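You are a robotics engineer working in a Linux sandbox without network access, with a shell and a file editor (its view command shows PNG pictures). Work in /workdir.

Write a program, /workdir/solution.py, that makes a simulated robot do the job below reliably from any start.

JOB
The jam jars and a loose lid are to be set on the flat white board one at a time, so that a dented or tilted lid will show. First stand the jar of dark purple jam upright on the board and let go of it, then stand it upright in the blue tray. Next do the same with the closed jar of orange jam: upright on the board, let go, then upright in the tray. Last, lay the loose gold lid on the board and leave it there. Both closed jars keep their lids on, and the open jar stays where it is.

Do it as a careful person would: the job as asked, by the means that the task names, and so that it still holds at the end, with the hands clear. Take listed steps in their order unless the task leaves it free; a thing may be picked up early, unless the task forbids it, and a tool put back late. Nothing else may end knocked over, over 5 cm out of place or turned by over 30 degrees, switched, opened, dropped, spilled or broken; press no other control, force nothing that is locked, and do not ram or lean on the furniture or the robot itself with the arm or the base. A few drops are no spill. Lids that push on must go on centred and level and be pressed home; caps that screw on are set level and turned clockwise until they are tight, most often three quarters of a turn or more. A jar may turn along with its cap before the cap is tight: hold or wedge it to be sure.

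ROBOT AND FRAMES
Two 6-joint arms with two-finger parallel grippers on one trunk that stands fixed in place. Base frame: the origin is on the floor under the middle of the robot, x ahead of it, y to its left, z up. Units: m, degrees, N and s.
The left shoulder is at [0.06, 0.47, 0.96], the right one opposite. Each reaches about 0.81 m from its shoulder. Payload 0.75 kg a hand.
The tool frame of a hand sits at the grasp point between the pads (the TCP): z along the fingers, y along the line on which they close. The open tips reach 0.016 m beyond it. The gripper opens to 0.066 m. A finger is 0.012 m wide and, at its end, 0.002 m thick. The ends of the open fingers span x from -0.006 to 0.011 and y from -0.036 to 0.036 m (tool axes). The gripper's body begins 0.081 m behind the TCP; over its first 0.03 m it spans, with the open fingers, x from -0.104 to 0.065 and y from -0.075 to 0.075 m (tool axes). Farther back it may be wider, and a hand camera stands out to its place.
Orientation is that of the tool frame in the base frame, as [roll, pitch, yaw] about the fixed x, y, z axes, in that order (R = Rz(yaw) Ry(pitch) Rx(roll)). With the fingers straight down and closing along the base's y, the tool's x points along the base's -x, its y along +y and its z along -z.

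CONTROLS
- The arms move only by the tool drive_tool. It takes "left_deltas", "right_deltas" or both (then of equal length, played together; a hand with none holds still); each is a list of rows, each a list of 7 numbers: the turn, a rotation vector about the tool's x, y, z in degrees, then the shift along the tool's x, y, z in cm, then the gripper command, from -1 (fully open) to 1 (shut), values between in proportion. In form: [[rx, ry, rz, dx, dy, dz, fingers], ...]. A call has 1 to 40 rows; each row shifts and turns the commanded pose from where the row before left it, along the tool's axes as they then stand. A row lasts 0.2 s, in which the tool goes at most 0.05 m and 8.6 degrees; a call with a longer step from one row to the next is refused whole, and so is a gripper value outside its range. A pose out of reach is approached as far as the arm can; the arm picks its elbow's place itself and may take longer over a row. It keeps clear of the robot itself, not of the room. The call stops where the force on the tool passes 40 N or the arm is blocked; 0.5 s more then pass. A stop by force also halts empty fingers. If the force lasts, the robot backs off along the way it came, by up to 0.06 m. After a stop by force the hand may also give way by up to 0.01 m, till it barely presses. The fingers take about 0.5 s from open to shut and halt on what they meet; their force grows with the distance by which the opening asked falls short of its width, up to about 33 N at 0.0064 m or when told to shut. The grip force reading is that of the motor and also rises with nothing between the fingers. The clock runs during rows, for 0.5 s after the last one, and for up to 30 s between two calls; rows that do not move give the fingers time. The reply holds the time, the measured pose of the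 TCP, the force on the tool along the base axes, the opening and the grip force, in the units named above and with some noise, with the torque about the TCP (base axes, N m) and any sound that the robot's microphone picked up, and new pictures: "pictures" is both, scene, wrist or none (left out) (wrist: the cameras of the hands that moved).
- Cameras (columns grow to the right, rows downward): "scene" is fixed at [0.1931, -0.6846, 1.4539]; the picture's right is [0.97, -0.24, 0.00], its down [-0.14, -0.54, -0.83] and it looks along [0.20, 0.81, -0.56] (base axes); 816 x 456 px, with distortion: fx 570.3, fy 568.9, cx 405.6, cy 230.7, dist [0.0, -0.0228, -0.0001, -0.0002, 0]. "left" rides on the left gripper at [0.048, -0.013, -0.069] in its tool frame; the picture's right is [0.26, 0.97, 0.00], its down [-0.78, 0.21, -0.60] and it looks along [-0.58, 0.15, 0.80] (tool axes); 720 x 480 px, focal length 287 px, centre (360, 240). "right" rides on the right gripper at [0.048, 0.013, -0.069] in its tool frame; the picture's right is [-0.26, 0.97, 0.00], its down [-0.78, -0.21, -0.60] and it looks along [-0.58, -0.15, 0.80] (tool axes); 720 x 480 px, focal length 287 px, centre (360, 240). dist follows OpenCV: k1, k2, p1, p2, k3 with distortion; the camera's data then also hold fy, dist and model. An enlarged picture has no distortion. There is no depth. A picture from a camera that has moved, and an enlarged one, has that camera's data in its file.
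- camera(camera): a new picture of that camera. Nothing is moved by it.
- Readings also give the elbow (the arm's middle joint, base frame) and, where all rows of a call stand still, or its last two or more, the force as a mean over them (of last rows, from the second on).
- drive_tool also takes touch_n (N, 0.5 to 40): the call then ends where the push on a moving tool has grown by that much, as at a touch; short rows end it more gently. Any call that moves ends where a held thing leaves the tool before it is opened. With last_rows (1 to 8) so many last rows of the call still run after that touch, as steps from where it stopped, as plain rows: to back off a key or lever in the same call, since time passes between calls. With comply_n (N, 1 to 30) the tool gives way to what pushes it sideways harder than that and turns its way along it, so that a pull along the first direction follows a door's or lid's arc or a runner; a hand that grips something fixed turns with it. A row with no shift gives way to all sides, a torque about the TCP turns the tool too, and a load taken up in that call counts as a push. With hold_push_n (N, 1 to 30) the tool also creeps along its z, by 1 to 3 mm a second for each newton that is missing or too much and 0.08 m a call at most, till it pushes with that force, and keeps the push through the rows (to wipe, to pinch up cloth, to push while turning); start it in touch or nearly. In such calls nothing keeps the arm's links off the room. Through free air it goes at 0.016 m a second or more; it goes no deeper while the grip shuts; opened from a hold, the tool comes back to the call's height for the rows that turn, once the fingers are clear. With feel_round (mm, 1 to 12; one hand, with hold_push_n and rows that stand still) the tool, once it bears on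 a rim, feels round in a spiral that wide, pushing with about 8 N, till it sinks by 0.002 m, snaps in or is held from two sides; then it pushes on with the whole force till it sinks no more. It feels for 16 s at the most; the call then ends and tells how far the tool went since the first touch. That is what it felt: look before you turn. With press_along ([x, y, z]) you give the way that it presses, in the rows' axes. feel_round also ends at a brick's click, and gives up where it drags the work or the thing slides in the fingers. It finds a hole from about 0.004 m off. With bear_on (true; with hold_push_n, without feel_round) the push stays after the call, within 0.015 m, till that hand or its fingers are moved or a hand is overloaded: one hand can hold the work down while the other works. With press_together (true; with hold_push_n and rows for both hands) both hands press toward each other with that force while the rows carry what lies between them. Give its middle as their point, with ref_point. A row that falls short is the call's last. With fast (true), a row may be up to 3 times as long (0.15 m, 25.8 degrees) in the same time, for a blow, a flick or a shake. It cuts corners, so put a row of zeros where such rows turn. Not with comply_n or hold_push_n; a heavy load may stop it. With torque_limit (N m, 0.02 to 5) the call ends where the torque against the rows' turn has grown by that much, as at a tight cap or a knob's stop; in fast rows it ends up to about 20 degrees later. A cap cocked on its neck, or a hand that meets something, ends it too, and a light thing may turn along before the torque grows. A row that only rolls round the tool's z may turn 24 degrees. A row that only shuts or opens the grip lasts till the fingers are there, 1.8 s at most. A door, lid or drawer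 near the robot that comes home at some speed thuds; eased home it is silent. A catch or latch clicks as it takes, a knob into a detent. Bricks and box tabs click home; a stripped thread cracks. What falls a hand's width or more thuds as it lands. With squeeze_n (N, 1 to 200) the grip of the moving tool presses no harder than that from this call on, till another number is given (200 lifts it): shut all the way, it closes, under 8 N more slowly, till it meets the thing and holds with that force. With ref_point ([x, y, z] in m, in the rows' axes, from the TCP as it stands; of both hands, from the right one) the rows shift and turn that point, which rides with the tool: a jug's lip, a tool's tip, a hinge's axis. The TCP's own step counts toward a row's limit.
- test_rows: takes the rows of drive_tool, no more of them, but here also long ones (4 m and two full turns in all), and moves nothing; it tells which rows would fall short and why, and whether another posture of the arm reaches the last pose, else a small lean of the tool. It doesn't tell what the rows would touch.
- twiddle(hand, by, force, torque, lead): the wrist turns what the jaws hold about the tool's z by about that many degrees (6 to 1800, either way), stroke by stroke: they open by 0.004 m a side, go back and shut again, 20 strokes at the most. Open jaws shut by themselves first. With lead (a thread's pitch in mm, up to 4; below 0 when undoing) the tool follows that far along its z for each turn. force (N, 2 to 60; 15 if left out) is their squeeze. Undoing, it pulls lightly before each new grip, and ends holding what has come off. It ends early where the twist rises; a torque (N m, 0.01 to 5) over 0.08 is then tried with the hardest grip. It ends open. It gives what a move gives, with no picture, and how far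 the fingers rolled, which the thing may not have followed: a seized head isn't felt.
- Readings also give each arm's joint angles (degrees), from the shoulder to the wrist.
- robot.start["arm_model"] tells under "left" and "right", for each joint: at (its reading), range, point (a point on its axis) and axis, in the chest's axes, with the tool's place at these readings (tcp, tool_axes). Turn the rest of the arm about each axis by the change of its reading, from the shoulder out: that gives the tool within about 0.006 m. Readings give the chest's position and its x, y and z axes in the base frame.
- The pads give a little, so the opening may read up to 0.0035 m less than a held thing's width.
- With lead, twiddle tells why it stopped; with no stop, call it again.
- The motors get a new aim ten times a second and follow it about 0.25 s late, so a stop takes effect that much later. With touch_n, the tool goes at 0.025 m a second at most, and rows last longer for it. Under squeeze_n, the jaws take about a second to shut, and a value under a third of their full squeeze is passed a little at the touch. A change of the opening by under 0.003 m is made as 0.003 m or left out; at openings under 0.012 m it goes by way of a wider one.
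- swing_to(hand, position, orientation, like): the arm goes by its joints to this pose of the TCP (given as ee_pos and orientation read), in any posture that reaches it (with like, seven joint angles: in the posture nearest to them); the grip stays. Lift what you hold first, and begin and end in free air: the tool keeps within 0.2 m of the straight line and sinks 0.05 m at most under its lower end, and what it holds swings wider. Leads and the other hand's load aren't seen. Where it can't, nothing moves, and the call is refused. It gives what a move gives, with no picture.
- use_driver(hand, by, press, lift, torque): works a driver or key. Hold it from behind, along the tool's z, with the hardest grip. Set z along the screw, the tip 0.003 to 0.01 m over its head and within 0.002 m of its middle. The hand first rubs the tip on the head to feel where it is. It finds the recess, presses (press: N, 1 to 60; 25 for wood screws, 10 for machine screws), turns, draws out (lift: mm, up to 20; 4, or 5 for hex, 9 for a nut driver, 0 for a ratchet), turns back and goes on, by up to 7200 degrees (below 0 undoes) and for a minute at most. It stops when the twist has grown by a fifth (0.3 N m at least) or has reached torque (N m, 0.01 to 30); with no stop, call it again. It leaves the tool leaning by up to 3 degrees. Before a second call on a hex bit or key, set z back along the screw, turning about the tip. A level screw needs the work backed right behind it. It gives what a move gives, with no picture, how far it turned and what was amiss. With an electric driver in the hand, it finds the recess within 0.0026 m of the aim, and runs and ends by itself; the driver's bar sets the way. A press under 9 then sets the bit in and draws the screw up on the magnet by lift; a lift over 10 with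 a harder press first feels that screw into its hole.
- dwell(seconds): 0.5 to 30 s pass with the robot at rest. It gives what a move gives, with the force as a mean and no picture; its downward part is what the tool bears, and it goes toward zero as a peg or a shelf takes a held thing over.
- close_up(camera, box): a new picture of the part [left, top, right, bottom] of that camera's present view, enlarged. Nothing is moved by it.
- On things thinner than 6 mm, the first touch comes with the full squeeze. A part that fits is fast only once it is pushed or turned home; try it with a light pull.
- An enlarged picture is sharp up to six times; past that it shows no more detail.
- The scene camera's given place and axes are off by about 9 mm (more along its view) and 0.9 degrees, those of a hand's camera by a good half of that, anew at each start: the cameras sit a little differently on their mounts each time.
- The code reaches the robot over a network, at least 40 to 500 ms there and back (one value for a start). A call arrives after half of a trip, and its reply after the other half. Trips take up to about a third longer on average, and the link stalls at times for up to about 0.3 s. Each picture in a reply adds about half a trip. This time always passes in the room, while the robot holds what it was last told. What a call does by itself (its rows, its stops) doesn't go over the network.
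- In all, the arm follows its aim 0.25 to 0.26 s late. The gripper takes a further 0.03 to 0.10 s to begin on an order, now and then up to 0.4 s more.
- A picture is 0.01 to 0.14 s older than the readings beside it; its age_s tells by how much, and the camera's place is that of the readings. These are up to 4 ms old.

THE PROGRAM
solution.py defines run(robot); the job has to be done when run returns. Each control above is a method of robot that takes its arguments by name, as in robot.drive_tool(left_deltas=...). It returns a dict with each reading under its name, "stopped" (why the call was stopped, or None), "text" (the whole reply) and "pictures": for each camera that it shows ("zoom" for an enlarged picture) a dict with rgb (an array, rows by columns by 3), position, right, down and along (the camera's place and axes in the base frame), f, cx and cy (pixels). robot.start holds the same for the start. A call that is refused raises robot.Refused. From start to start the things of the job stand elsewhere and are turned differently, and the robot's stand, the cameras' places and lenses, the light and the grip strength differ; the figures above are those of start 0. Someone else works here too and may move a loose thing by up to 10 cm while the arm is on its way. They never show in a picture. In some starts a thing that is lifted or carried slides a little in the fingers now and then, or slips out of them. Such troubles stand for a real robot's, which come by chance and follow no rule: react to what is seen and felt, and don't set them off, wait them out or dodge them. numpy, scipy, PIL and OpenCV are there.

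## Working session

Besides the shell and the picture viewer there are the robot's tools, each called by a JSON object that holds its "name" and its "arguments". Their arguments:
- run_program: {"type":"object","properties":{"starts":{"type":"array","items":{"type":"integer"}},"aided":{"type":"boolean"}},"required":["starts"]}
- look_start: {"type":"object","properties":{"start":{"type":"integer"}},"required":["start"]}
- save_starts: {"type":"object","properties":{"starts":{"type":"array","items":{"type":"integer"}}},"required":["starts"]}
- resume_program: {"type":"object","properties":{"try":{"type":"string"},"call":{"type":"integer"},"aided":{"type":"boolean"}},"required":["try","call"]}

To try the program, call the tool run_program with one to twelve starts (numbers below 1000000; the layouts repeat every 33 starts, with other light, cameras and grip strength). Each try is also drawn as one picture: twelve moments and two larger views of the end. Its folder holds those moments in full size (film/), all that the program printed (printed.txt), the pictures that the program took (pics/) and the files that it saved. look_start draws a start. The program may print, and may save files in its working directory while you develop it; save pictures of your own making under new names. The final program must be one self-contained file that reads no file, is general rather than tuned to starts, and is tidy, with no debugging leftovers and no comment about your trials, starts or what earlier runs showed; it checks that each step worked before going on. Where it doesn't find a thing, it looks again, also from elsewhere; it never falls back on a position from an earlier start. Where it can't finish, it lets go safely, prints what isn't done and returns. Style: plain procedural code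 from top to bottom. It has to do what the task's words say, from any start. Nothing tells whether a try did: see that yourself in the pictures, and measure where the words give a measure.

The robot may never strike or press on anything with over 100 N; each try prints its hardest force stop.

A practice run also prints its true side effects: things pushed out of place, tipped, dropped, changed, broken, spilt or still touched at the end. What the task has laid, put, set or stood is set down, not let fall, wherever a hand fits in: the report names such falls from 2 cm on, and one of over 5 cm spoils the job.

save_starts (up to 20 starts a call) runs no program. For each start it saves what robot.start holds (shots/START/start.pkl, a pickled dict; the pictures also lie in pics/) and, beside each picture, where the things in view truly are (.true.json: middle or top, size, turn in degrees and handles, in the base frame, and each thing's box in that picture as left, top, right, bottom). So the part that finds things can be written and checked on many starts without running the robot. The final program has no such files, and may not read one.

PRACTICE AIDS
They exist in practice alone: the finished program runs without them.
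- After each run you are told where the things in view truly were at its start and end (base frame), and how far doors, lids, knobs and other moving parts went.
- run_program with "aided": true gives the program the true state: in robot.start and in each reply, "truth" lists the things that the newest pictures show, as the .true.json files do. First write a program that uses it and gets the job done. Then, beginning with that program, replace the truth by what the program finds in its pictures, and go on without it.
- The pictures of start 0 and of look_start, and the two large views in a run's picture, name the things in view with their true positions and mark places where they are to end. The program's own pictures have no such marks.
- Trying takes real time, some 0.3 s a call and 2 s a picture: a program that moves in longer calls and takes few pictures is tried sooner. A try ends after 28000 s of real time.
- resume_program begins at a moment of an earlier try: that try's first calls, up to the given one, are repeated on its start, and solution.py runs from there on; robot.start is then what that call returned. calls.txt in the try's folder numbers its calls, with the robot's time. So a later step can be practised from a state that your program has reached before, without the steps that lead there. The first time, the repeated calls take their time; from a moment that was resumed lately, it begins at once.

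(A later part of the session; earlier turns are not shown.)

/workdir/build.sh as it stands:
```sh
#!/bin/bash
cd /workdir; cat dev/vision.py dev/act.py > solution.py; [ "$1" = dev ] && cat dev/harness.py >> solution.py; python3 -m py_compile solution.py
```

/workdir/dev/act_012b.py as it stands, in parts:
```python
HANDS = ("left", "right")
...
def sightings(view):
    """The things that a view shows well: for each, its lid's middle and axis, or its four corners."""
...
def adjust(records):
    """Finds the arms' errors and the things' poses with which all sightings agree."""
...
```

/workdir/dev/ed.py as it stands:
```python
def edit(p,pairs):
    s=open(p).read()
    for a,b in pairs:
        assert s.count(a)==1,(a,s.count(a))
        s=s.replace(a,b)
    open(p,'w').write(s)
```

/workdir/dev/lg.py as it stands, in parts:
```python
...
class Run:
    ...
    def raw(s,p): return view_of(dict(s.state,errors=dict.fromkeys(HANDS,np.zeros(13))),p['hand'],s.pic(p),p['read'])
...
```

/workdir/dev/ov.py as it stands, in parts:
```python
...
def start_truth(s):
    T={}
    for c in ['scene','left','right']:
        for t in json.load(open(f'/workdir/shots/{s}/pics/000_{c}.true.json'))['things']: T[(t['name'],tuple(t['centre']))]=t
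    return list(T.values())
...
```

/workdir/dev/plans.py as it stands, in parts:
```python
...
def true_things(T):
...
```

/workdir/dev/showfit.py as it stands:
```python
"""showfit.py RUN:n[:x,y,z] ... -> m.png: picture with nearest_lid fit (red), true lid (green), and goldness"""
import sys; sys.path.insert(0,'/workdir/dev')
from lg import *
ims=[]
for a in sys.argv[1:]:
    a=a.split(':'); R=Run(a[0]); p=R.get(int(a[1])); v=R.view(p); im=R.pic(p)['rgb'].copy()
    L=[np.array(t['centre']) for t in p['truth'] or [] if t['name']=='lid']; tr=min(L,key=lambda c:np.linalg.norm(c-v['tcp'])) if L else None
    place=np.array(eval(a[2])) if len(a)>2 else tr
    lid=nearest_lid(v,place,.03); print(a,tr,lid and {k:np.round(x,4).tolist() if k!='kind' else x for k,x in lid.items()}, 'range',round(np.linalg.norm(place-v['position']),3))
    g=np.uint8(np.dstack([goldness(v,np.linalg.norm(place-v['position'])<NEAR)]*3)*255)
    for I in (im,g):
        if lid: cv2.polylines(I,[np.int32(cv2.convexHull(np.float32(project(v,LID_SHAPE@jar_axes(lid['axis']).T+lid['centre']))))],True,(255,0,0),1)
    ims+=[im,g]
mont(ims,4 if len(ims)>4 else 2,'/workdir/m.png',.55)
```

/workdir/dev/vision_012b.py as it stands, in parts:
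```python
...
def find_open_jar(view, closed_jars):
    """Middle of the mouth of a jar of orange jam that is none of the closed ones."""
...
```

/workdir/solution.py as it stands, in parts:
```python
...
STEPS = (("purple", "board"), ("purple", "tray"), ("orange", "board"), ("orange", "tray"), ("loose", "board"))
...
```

```bash
cd /workdir && cat > dev/lint.py <<'E'
import ast,builtins,collections,symtable
src=open('/workdir/solution.py').read(); t=ast.parse(src)
loads=collections.Counter(n.id for n in ast.walk(t) if isinstance(n,ast.Name) and isinstance(n.ctx,ast.Load))
top=set()
for n in t.body:
    if isinstance(n,(ast.FunctionDef,ast.ClassDef)): assert n.name not in top,n.name; top.add(n.name)
    elif isinstance(n,ast.Assign): top|={x.id for a in n.targets for x in ast.walk(a) if isinstance(x,ast.Name)}
    elif isinstance(n,(ast.Import,ast.ImportFrom)): top|={a.asname or a.name for a in n.names}
print('unused top',[x for x in top if not loads[x]])
def walk(s):
    for y in s.get_symbols():
        if y.is_global() and y.is_referenced() and y.get_name() not in top and not hasattr(builtins,y.get_name()): print('undefined',s.get_name(),y.get_name())
    for c in s.get_children(): walk(c)
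walk(symtable.symtable(src,'s','exec'))
for f in t.body:
    if isinstance(f,ast.FunctionDef):
        st={n.id for n in ast.walk(f) if isinstance(n,ast.Name) and isinstance(n.ctx,ast.Store)}|{a.arg for a in f.args.args}; ld={n.id for n in ast.walk(f) if isinstance(n,ast.Name) and isinstance(n.ctx,ast.Load)}
        if st-ld-{'_'}: print('unused local',f.name,st-ld-{'_'})
        if st&top: print('shadows',f.name,st&top)
E
python3 dev/lint.py; cat > /tmp/eq.py <<'E'
import sys; sys.path.insert(0,'/workdir/dev')
from lg import *
O={}; exec(open('/workdir/dev/vision_012b.py').read()+open('/workdir/dev/act_012b.py').read(),O)
def same(a,b):
    if isinstance(a,dict): return isinstance(b,dict) and a.keys()==b.keys() and all(same(a[k],b[k]) for k in a)
    if isinstance(a,(list,tuple)): return len(a)==len(b) and all(same(x,y) for x,y in zip(a,b))
    if a is None or isinstance(a,str): return a is b or a==b
    return b is not None and np.allclose(a,b,atol=1e-7)
R=Run('012_start41'); recs=[]; bad=0
for p in R.P[:R.ns]:
    v=R.raw(p); a,b=sightings(v),O['sightings'](v); recs.append((p['hand'],v,a)); bad+=not same(a,b); bad+=not same(find_open_jar(v,[]),O['find_open_jar'](v,[]))
print('bad',bad,same(adjust(recs),O['adjust'](recs)))
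from plans import true_things
n=0
for s in range(20):
    st={'things':true_things(start_truth(s)),'setbacks':dict.fromkeys(HANDS,0)}
    for name,goal in STEPS:
        res=[]
        for G in (C,O):
            pl=G['plan_transfer'](st,name,st['things'][name],goal); e=G['best_end'](st,pl['hand'],name,G['goal_centres'](st,name,goal,None),pl['tilt']); res.append((pl,e,G['route'](st,name,pl,*e[1:])))
        n+=not same(*res); st['things'][name]=e[1]
print('plans differing',n)
E
python3 /tmp/eq.py & python3 dev/mock.py 0 3:tpurple:1 6:torange:2 8:sloose 10:mloose 9:gboard 11:gtray 9:torange:3 12:tpurple:4 | cut -c1-260; wait
```

```text
unused top ['run']
undefined top d0
undefined top r0
undefined top d1
undefined top r1
0  l put p>B-0 l put p>T-0 r put o>B0 l put o>T0 r put l>B0 <Done.> | calls 219 maxq 57  3s
3 tpurple l put p>B0 l SLIP p>c54 TIP[0.41, 0.2]@119 <the purple lid slipped out of the fingers> l put p>c0 l put p>T-0 r put o>B-0 l put o>T0 r put l>B-0 <Done.> | calls 309 maxq 85  5s
6 torange l put p>B0 l put p>T-0 l SLIP o>B14 TIP[0.3, 0.11]@184 <the left hand lost what it held> r put o>B-0 l put o>B-0 l put o>T0 r put l>B-0 <Done.> | calls 285 maxq 135  5s
8 sloose l put p>B-0 l put p>T0 r put o>B-0 r put o>T0 r SLIP l>c14 <the right hand lost what it held> r put l>B0 <Done.> | calls 250 maxq 59  4s
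10 mloose l put p>B0 l put p>T-0 r put o>B0 r put o>T-0 MOVED loose <the loose lid is not where it was> r put l>B-0 <Done.> | calls 243 maxq 59  4s
9 gboard l MOVED board put p>B0 l put p>T-0 r put o>B-0 l put o>T-0 r put l>B0 <Done.> | calls 231 maxq 59  4s
11 gtray l put p>B-0 l MOVED tray put p>T0 l put o>B0 l put o>T0 r put l>B-0 <Done.> | calls 254 maxq 110  4s
9 torange l put p>B0 l put p>T0 r put o>B0 l SLIP o>c54 TIP[0.36, -0.05]@209 <the left hand lost what it held> r put o>c0 r put o>T-0 r put l>B0 <Done.> | calls 293 maxq 111  6s
12 tpurple l SLIP p>B14 TIP[0.28, 0.21]@155 <the purple lid slipped out of the fingers> l put p>B0 l put p>T-0 l put o>B-0 l put o>T0 l put l>B-0 <Done.> | calls 285 maxq 88  5s
bad 0 True
plans differing 0
```

```bash
cd /workdir && ./build.sh dev && cp dev/act.py dev/act_013.py && cp dev/vision.py dev/vision_013.py
```

```text
(no output)
```

{"name": "run_program", "arguments": {"starts": [42,66,67,69,70,71,72,73,74,76,77,83], "aided": true}}

```text
start 42: the program ran to its end; ended at 586 s after 568 calls; force stops 0; side effects: none; picture: runs/013_start42/film.png
truly, at the start (base frame, m): blueberry jam jar middle [0.354, 0.237, 0.891], turned 101.0 degrees; melamine offcut middle [0.339, 0.056, 0.847], turned 144.0 degrees; hardware kit tray middle [0.617, 0.038, 0.859], turned 50.0 degrees; apricot jam jar middle [0.361, -0.084, 0.891], turned -26.0 degrees; lid middle [0.39, -0.22, 0.847], turned 90.0 degrees; lid middle [0.354, 0.237, 0.939], turned 101.0 degrees; lid middle [0.361, -0.084, 0.939], turned -26.0 degrees; apricot jam jar middle [0.481, -0.278, 0.891], turned 67.0 degrees
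truly, at the end (base frame, m): blueberry jam jar middle [0.591, 0.119, 0.895], turned -97.0 degrees; melamine offcut middle [0.339, 0.057, 0.847], turned 144.0 degrees; hardware kit tray middle [0.627, 0.032, 0.859], turned 53.0 degrees; apricot jam jar middle [0.529, 0.047, 0.895], turned -18.0 degrees; lid middle [0.34, 0.058, 0.862], turned 129.0 degrees; apricot jam jar middle [0.481, -0.278, 0.891], turned 67.0 degrees; fan heater heat dial middle [0.53, 0.585, 1.073], turned to 0.0 degrees (shut 0.0, open 120.0); lid middle [0.529, 0.047, 0.943], turned -18.0 degrees; lid middle [0.591, 0.119, 0.943], turned -97.0 degrees
truly, parts that move: fan heater heat dial turns from 0 (shut) to 120 (open) degrees: 0 at the start, 0 to 0 on the way, 0 at the end; vanity unit left door turns from 0 (shut) to 100 (open) degrees: 0 at the start, 0 to 0 on the way, 0 at the end; vanity unit right door turns from 0 (shut) to 100 (open) degrees: 0 at the start, 0 to 0 on the way, 0 at the end; cutlery unit top drawer slides from 0 (shut) to 400 (open) mm: 0 at the start, 0 to 0 on the way, 0 at the end
Trying again: the left hand lost what it held
Trying again: the right hand lost what it held
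Trying again: the right hand lost what it held
Trying again: the left hand lost what it held
Done.

start 66: the program ran to its end; ended at 460 s after 360 calls; force stops 0; side effects: none; picture: runs/013_start66/film.png
truly, at the start (base frame, m): blueberry jam jar middle [0.32, 0.224, 0.891], turned -178.0 degrees; melamine offcut middle [0.38, 0.05, 0.847], turned 90.0 degrees; hardware kit tray middle [0.575, 0.097, 0.859], turned 159.0 degrees; apricot jam jar middle [0.483, -0.132, 0.891], turned -18.0 degrees; lid middle [0.39, -0.22, 0.847], turned 90.0 degrees; lid middle [0.32, 0.224, 0.939], turned -178.0 degrees; lid middle [0.483, -0.132, 0.939], turned -18.0 degrees; apricot jam jar middle [0.557, -0.255, 0.891], turned 164.0 degrees
truly, at the end (base frame, m): blueberry jam jar middle [0.563, 0.186, 0.895], turned -161.0 degrees; melamine offcut middle [0.38, 0.05, 0.847], turned 90.0 degrees; hardware kit tray middle [0.575, 0.097, 0.859], turned 159.0 degrees; apricot jam jar middle [0.511, 0.045, 0.895], turned 11.0 degrees; lid middle [0.384, 0.054, 0.862], turned 111.0 degrees; lid middle [0.563, 0.186, 0.943], turned -161.0 degrees; apricot jam jar middle [0.557, -0.255, 0.891], turned 164.0 degrees; lid middle [0.511, 0.045, 0.943], turned 11.0 degrees
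truly, parts that move: fan heater heat dial turns from 0 (shut) to 120 (open) degrees: 0 at the start, 0 to 0 on the way, 0 at the end; cutlery unit top drawer slides from 0 (shut) to 400 (open) mm: 0 at the start, 0 to 0 on the way, 0 at the end; vanity unit right door turns from 0 (shut) to 100 (open) degrees: 0 at the start, 0 to 0 on the way, 0 at the end; vanity unit left door turns from 0 (shut) to 100 (open) degrees: 0 at the start, 0 to 0 on the way, 0 at the end
Done.

start 67: the program ran to its end; ended at 419 s after 374 calls; force stops 0; side effects: none; picture: runs/013_start67/film.png
truly, at the start (base frame, m): blueberry jam jar middle [0.386, 0.269, 0.891], turned -12.0 degrees; melamine offcut middle [0.353, 0.079, 0.847], turned -76.0 degrees; hardware kit tray middle [0.597, 0.073, 0.859], turned 101.0 degrees; apricot jam jar middle [0.363, -0.105, 0.891], turned 162.0 degrees; lid middle [0.39, -0.22, 0.847], turned 90.0 degrees; lid middle [0.386, 0.269, 0.939], turned -12.0 degrees; lid middle [0.363, -0.105, 0.939], turned 162.0 degrees; apricot jam jar middle [0.54, -0.235, 0.891], turned -93.0 degrees
truly, at the end (base frame, m): blueberry jam jar middle [0.565, 0.115, 0.895], turned -12.0 degrees; melamine offcut middle [0.353, 0.079, 0.847], turned -76.0 degrees; hardware kit tray middle [0.597, 0.073, 0.859], turned 101.0 degrees; apricot jam jar middle [0.532, 0.014, 0.895], turned 146.0 degrees; lid middle [0.351, 0.082, 0.862], turned 114.0 degrees; fan heater heat dial middle [0.53, 0.585, 1.073], turned to 0.0 degrees (shut 0.0, open 120.0); apricot jam jar middle [0.54, -0.235, 0.891], turned -93.0 degrees; lid middle [0.565, 0.115, 0.943], turned -12.0 degrees
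truly, parts that move: fan heater heat dial turns from 0 (shut) to 120 (open) degrees: 0 at the start, 0 to 0 on the way, 0 at the end; cutlery unit top drawer slides from 0 (shut) to 400 (open) mm: 0 at the start, 0 to 0 on the way, 0 at the end; vanity unit right door turns from 0 (shut) to 100 (open) degrees: 0 at the start, 0 to 0 on the way, 0 at the end; vanity unit left door turns from 0 (shut) to 100 (open) degrees: 0 at the start, 0 to 0 on the way, 0 at the end
Done.

start 69: the program ran to its end; ended at 427 s after 375 calls; force stops 0; side effects: none; picture: runs/013_start69/film.png
truly, at the start (base frame, m): blueberry jam jar middle [0.383, 0.274, 0.891], turned -110.0 degrees; melamine offcut middle [0.35, 0.087, 0.847], turned 62.0 degrees; hardware kit tray middle [0.64, 0.091, 0.859], turned -19.0 degrees; apricot jam jar middle [0.364, -0.06, 0.891], turned -14.0 degrees; lid middle [0.39, -0.22, 0.847], turned 90.0 degrees; lid middle [0.364, -0.06, 0.939], turned -14.0 degrees; lid middle [0.383, 0.274, 0.939], turned -110.0 degrees; apricot jam jar middle [0.484, -0.205, 0.891], turned -77.0 degrees
truly, at the end (base frame, m): blueberry jam jar middle [0.623, 0.178, 0.895], turned -106.0 degrees; melamine offcut middle [0.35, 0.087, 0.847], turned 62.0 degrees; hardware kit tray middle [0.64, 0.091, 0.859], turned -19.0 degrees; apricot jam jar middle [0.581, 0.055, 0.895], turned -3.0 degrees; lid middle [0.352, 0.091, 0.862], turned 103.0 degrees; apricot jam jar middle [0.484, -0.205, 0.891], turned -77.0 degrees; lid middle [0.623, 0.178, 0.943], turned -106.0 degrees
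truly, parts that move: fan heater heat dial turns from 0 (shut) to 120 (open) degrees: 0 at the start, 0 to 0 on the way, 0 at the end; cutlery unit top drawer slides from 0 (shut) to 400 (open) mm: 0 at the start, 0 to 0 on the way, 0 at the end; vanity unit right door turns from 0 (shut) to 100 (open) degrees: 0 at the start, 0 to 0 on the way, 0 at the end; vanity unit left door turns from 0 (shut) to 100 (open) degrees: 0 at the start, 0 to 0 on the way, 0 at the end
Done.

start 70: the program ran to its end; ended at 532 s after 392 calls; force stops 0; side effects: none; picture: runs/013_start70/film.png
truly, at the start (base frame, m): blueberry jam jar middle [0.413, 0.298, 0.891], turned 180.0 degrees; melamine offcut middle [0.343, 0.142, 0.847], turned -82.0 degrees; hardware kit tray middle [0.674, 0.215, 0.859], turned 176.0 degrees; apricot jam jar middle [0.494, -0.03, 0.891], turned 170.0 degrees; lid middle [0.39, -0.12, 0.847], turned 90.0 degrees; lid middle [0.413, 0.298, 0.939], turned 180.0 degrees; lid middle [0.494, -0.03, 0.939], turned 170.0 degrees; apricot jam jar middle [0.529, -0.145, 0.891], turned -68.0 degrees
truly, at the end (base frame, m): blueberry jam jar middle [0.638, 0.295, 0.895], turned -172.0 degrees; melamine offcut middle [0.344, 0.142, 0.847], turned -82.0 degrees; hardware kit tray middle [0.674, 0.215, 0.859], turned 176.0 degrees; apricot jam jar middle [0.631, 0.171, 0.895], turned -154.0 degrees; lid middle [0.347, 0.143, 0.862], turned 114.0 degrees; cleaning sponge middle [0.46, -0.47, 0.856]; apricot jam jar middle [0.529, -0.145, 0.891], turned -68.0 degrees; lid middle [0.638, 0.295, 0.943], turned -172.0 degrees; lid middle [0.631, 0.171, 0.943], turned -154.0 degrees
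truly, parts that move: fan heater heat dial turns from 0 (shut) to 120 (open) degrees: 0 at the start, 0 to 0 on the way, 0 at the end; vanity unit right door turns from 0 (shut) to 100 (open) degrees: 0 at the start, 0 to 0 on the way, 0 at the end; cutlery unit top drawer slides from 0 (shut) to 400 (open) mm: 0 at the start, 0 to 0 on the way, 0 at the end; vanity unit left door turns from 0 (shut) to 100 (open) degrees: 0 at the start, 0 to 0 on the way, 0 at the end
Done.

start 71: the program ran to its end; ended at 402 s after 390 calls; force stops 0; side effects: none; picture: runs/013_start71/film.png
truly, at the start (base frame, m): blueberry jam jar middle [0.299, 0.086, 0.891], turned 0.0 degrees; melamine offcut middle [0.298, -0.029, 0.847], turned 175.0 degrees; hardware kit tray middle [0.551, -0.003, 0.859], turned -135.0 degrees; apricot jam jar middle [0.31, -0.145, 0.891], turned 20.0 degrees; lid middle [0.34, -0.27, 0.847], turned 90.0 degrees; lid middle [0.299, 0.086, 0.939], turned 0.0 degrees; lid middle [0.31, -0.145, 0.939], turned 20.0 degrees; apricot jam jar middle [0.46, -0.294, 0.891], turned 134.0 degrees; cleaning sponge middle [0.41, -0.62, 0.856]
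truly, at the end (base frame, m): blueberry jam jar middle [0.531, 0.083, 0.895], turned 17.0 degrees; melamine offcut middle [0.298, -0.03, 0.847], turned 175.0 degrees; hardware kit tray middle [0.551, -0.003, 0.859], turned -135.0 degrees; apricot jam jar middle [0.52, -0.033, 0.895], turned 12.0 degrees; lid middle [0.3, -0.026, 0.862], turned 115.0 degrees; apricot jam jar middle [0.46, -0.294, 0.891], turned 134.0 degrees; lid middle [0.531, 0.083, 0.943], turned 17.0 degrees; lid middle [0.52, -0.033, 0.943], turned 12.0 degrees
truly, parts that move: fan heater heat dial turns from 0 (shut) to 120 (open) degrees: 0 at the start, 0 to 0 on the way, 0 at the end; cutlery unit top drawer slides from 0 (shut) to 400 (open) mm: 0 at the start, 0 to 0 on the way, 0 at the end; vanity unit right door turns from 0 (shut) to 100 (open) degrees: 0 at the start, 0 to 0 on the way, 0 at the end; vanity unit left door turns from 0 (shut) to 100 (open) degrees: 0 at the start, 0 to 0 on the way, 0 at the end
Done.

start 72: the program ran to its end; ended at 470 s after 404 calls; force stops 0; side effects: none; picture: runs/013_start72/film.png
truly, at the start (base frame, m): blueberry jam jar middle [0.548, 0.25, 0.891], turned 70.0 degrees; melamine offcut middle [0.388, 0.114, 0.847], turned 159.0 degrees; hardware kit tray middle [0.62, 0.08, 0.859], turned 90.0 degrees; apricot jam jar middle [0.426, -0.055, 0.891], turned 63.0 degrees; lid middle [0.44, -0.17, 0.847], turned 90.0 degrees; lid middle [0.548, 0.25, 0.939], turned 70.0 degrees; lid middle [0.426, -0.055, 0.939], turned 63.0 degrees; fan heater heat dial middle [0.58, 0.635, 1.073], turned to 0.0 degrees (shut 0.0, open 120.0)
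truly, at the end (base frame, m): blueberry jam jar middle [0.595, 0.123, 0.895], turned 63.0 degrees; melamine offcut middle [0.388, 0.114, 0.847], turned 159.0 degrees; hardware kit tray middle [0.62, 0.08, 0.859], turned 90.0 degrees; apricot jam jar middle [0.544, 0.029, 0.895], turned 90.0 degrees; lid middle [0.391, 0.117, 0.862], turned 119.0 degrees; lid middle [0.595, 0.123, 0.943], turned 63.0 degrees
truly, parts that move: fan heater heat dial turns from 0 (shut) to 120 (open) degrees: 0 at the start, 0 to 0 on the way, 0 at the end; cutlery unit top drawer slides from 0 (shut) to 400 (open) mm: 0 at the start, 0 to 0 on the way, 0 at the end; vanity unit right door turns from 0 (shut) to 100 (open) degrees: 0 at the start, 0 to 0 on the way, 0 at the end; vanity unit left door turns from 0 (shut) to 100 (open) degrees: 0 at the start, 0 to 0 on the way, 0 at the end
Trying again: the left hand lost what it held
Done.

start 73: the program ran to its end; ended at 406 s after 379 calls; force stops 0; side effects: none; picture: runs/013_start73/film.png
truly, at the start (base frame, m): blueberry jam jar middle [0.443, 0.268, 0.891], turned -70.0 degrees; melamine offcut middle [0.339, 0.14, 0.847], turned -160.0 degrees; hardware kit tray middle [0.631, 0.197, 0.859], turned -172.0 degrees; apricot jam jar middle [0.478, -0.075, 0.891], turned 176.0 degrees; lid middle [0.39, -0.12, 0.847], turned 90.0 degrees; lid middle [0.443, 0.268, 0.939], turned -70.0 degrees; lid middle [0.478, -0.075, 0.939], turned 176.0 degrees; apricot jam jar middle [0.619, -0.156, 0.891], turned -29.0 degrees
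truly, at the end (base frame, m): blueberry jam jar middle [0.578, 0.267, 0.895], turned -65.0 degrees; melamine offcut middle [0.339, 0.14, 0.847], turned -160.0 degrees; hardware kit tray middle [0.631, 0.197, 0.859], turned -172.0 degrees; apricot jam jar middle [0.595, 0.139, 0.895], turned -133.0 degrees; lid middle [0.341, 0.146, 0.862], turned 118.0 degrees; lid middle [0.578, 0.267, 0.943], turned -65.0 degrees; cleaning sponge middle [0.46, -0.47, 0.856]; lid middle [0.595, 0.139, 0.943], turned -133.0 degrees
truly, parts that move: fan heater heat dial turns from 0 (shut) to 120 (open) degrees: 0 at the start, 0 to 0 on the way, 0 at the end; cutlery unit top drawer slides from 0 (shut) to 400 (open) mm: 0 at the start, 0 to 0 on the way, 0 at the end; vanity unit right door turns from 0 (shut) to 100 (open) degrees: 0 at the start, 0 to 0 on the way, 0 at the end; vanity unit left door turns from 0 (shut) to 100 (open) degrees: 0 at the start, 0 to 0 on the way, 0 at the end
Done.

start 74: the program ran to its end; ended at 455 s after 357 calls; force stops 0; side effects: none; picture: runs/013_start74/film.png
truly, at the start (base frame, m): blueberry jam jar middle [0.349, 0.16, 0.891], turned -104.0 degrees; melamine offcut middle [0.292, -0.009, 0.847], turned 18.0 degrees; hardware kit tray middle [0.54, 0.06, 0.859], turned 165.0 degrees; apricot jam jar middle [0.303, -0.157, 0.891], turned -129.0 degrees; lid middle [0.34, -0.27, 0.847], turned 90.0 degrees; lid middle [0.349, 0.16, 0.939], turned -104.0 degrees; lid middle [0.303, -0.157, 0.939], turned -129.0 degrees; apricot jam jar middle [0.447, -0.288, 0.891], turned 35.0 degrees
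truly, at the end (base frame, m): blueberry jam jar middle [0.518, 0.147, 0.895], turned -90.0 degrees; melamine offcut middle [0.292, -0.009, 0.847], turned 18.0 degrees; hardware kit tray middle [0.54, 0.06, 0.859], turned 165.0 degrees; apricot jam jar middle [0.479, -0.001, 0.895], turned -101.0 degrees; lid middle [0.29, -0.005, 0.862], turned 117.0 degrees; apricot jam jar middle [0.447, -0.288, 0.891], turned 35.0 degrees; lid middle [0.518, 0.147, 0.943], turned -90.0 degrees; fan heater middle [0.48, 0.6, 0.965], turned -90.0 degrees; lid middle [0.479, -0.001, 0.943], turned -101.0 degrees
truly, parts that move: fan heater heat dial turns from 0 (shut) to 120 (open) degrees: 0 at the start, 0 to 0 on the way, 0 at the end; cutlery unit top drawer slides from 0 (shut) to 400 (open) mm: 0 at the start, 0 to 0 on the way, 0 at the end; vanity unit right door turns from 0 (shut) to 100 (open) degrees: 0 at the start, 0 to 0 on the way, 0 at the end; vanity unit left door turns from 0 (shut) to 100 (open) degrees: 0 at the start, 0 to 0 on the way, 0 at the end
Done.

start 76: the program ran to its end; ended at 586 s after 458 calls; force stops 0; side effects: none; picture: runs/013_start76/film.png
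truly, at the start (base frame, m): blueberry jam jar middle [0.428, 0.269, 0.891], turned 75.0 degrees; melamine offcut middle [0.308, 0.059, 0.847], turned 63.0 degrees; hardware kit tray middle [0.548, 0.016, 0.859], turned 24.0 degrees; apricot jam jar middle [0.318, -0.106, 0.891], turned 105.0 degrees; lid middle [0.34, -0.22, 0.847], turned 90.0 degrees; lid middle [0.318, -0.106, 0.939], turned 105.0 degrees; lid middle [0.428, 0.269, 0.939], turned 75.0 degrees; apricot jam jar middle [0.578, -0.269, 0.891], turned 85.0 degrees
truly, at the end (base frame, m): blueberry jam jar middle [0.539, 0.094, 0.895], turned 63.0 degrees; melamine offcut middle [0.308, 0.06, 0.847], turned 63.0 degrees; hardware kit tray middle [0.548, 0.016, 0.859], turned 24.0 degrees; apricot jam jar middle [0.537, -0.072, 0.895], turned 91.0 degrees; lid middle [0.309, 0.061, 0.862], turned 114.0 degrees; fan heater heat dial middle [0.48, 0.585, 1.073], turned to 0.0 degrees (shut 0.0, open 120.0); lid middle [0.539, 0.094, 0.943], turned 63.0 degrees; lid middle [0.537, -0.072, 0.943], turned 91.0 degrees; apricot jam jar middle [0.578, -0.269, 0.891], turned 85.0 degrees
truly, parts that move: fan heater heat dial turns from 0 (shut) to 120 (open) degrees: 0 at the start, 0 to 0 on the way, 0 at the end; cutlery unit top drawer slides from 0 (shut) to 400 (open) mm: 0 at the start, 0 to 0 on the way, 0 at the end; vanity unit right door turns from 0 (shut) to 100 (open) degrees: 0 at the start, 0 to 0 on the way, 0 at the end; vanity unit left door turns from 0 (shut) to 100 (open) degrees: 0 at the start, 0 to 0 on the way, 0 at the end
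Trying again: the purple lid has slid in the fingers
Done.

start 77: the program ran to its end; ended at 399 s after 366 calls; force stops 0; side effects: none; picture: runs/013_start77/film.png
truly, at the start (base frame, m): blueberry jam jar middle [0.413, 0.278, 0.891], turned 74.0 degrees; melamine offcut middle [0.438, 0.115, 0.847], turned 91.0 degrees; hardware kit tray middle [0.645, 0.108, 0.859], turned 152.0 degrees; apricot jam jar middle [0.404, -0.049, 0.891], turned -30.0 degrees; lid middle [0.44, -0.17, 0.847], turned 90.0 degrees; lid middle [0.404, -0.049, 0.939], turned -31.0 degrees; lid middle [0.413, 0.278, 0.939], turned 74.0 degrees; apricot jam jar middle [0.636, -0.21, 0.891], turned 75.0 degrees
truly, at the end (base frame, m): blueberry jam jar middle [0.641, 0.193, 0.895], turned 77.0 degrees; melamine offcut middle [0.438, 0.115, 0.847], turned 91.0 degrees; hardware kit tray middle [0.645, 0.108, 0.859], turned 152.0 degrees; apricot jam jar middle [0.581, 0.081, 0.895], turned -10.0 degrees; lid middle [0.442, 0.117, 0.862], turned 121.0 degrees; lid middle [0.581, 0.081, 0.943], turned -10.0 degrees
truly, parts that move: fan heater heat dial turns from 0 (shut) to 120 (open) degrees: 0 at the start, 0 to 0 on the way, 0 at the end; cutlery unit top drawer slides from 0 (shut) to 400 (open) mm: 0 at the start, 0 to 0 on the way, 0 at the end; vanity unit right door turns from 0 (shut) to 100 (open) degrees: 0 at the start, 0 to 0 on the way, 0 at the end; vanity unit left door turns from 0 (shut) to 100 (open) degrees: 0 at the start, 0 to 0 on the way, 0 at the end
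Done.

start 83: the program ran to its end; ended at 568 s after 412 calls; force stops 0; side effects: none; picture: runs/013_start83/film.png
truly, at the start (base frame, m): blueberry jam jar middle [0.345, 0.221, 0.891], turned -91.0 degrees; melamine offcut middle [0.331, 0.049, 0.847], turned 91.0 degrees; hardware kit tray middle [0.61, 0.154, 0.859], turned 6.0 degrees; apricot jam jar middle [0.372, -0.086, 0.891], turned -92.0 degrees; lid middle [0.39, -0.22, 0.847], turned 90.0 degrees; lid middle [0.372, -0.086, 0.939], turned -92.0 degrees; lid middle [0.345, 0.221, 0.939], turned -91.0 degrees; apricot jam jar middle [0.577, -0.259, 0.891], turned -32.0 degrees
truly, at the end (base frame, m): blueberry jam jar middle [0.556, 0.225, 0.895], turned -76.0 degrees; melamine offcut middle [0.331, 0.049, 0.847], turned 91.0 degrees; hardware kit tray middle [0.61, 0.154, 0.859], turned 6.0 degrees; apricot jam jar middle [0.574, 0.095, 0.895], turned -60.0 degrees; lid middle [0.334, 0.052, 0.862], turned 115.0 degrees; lid middle [0.556, 0.225, 0.943], turned -76.0 degrees; lid middle [0.574, 0.095, 0.943], turned -60.0 degrees; apricot jam jar middle [0.577, -0.259, 0.891], turned -32.0 degrees
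truly, parts that move: fan heater heat dial turns from 0 (shut) to 120 (open) degrees: 0 at the start, 0 to 0 on the way, 0 at the end; cutlery unit top drawer slides from 0 (shut) to 400 (open) mm: 0 at the start, 0 to 0 on the way, 0 at the end; vanity unit right door turns from 0 (shut) to 100 (open) degrees: 0 at the start, 0 to 0 on the way, 0 at the end; vanity unit left door turns from 0 (shut) to 100 (open) degrees: 0 at the start, 0 to 0 on the way, 0 at the end
Done.
```

```bash
cd /workdir; cat build.sh; ls
```

```text
#!/bin/bash
cd /workdir; cat dev/vision.py dev/act.py > solution.py; [ "$1" = dev ] && cat dev/harness.py >> solution.py; python3 -m py_compile solution.py
__pycache__
b.txt
build.sh
dev
l.txt
lay.py
m.png
m0.png
m1.png
m_b.png
m_l.png
m_t.png
pics
runs
shots
solution.py
start0
t.txt
```

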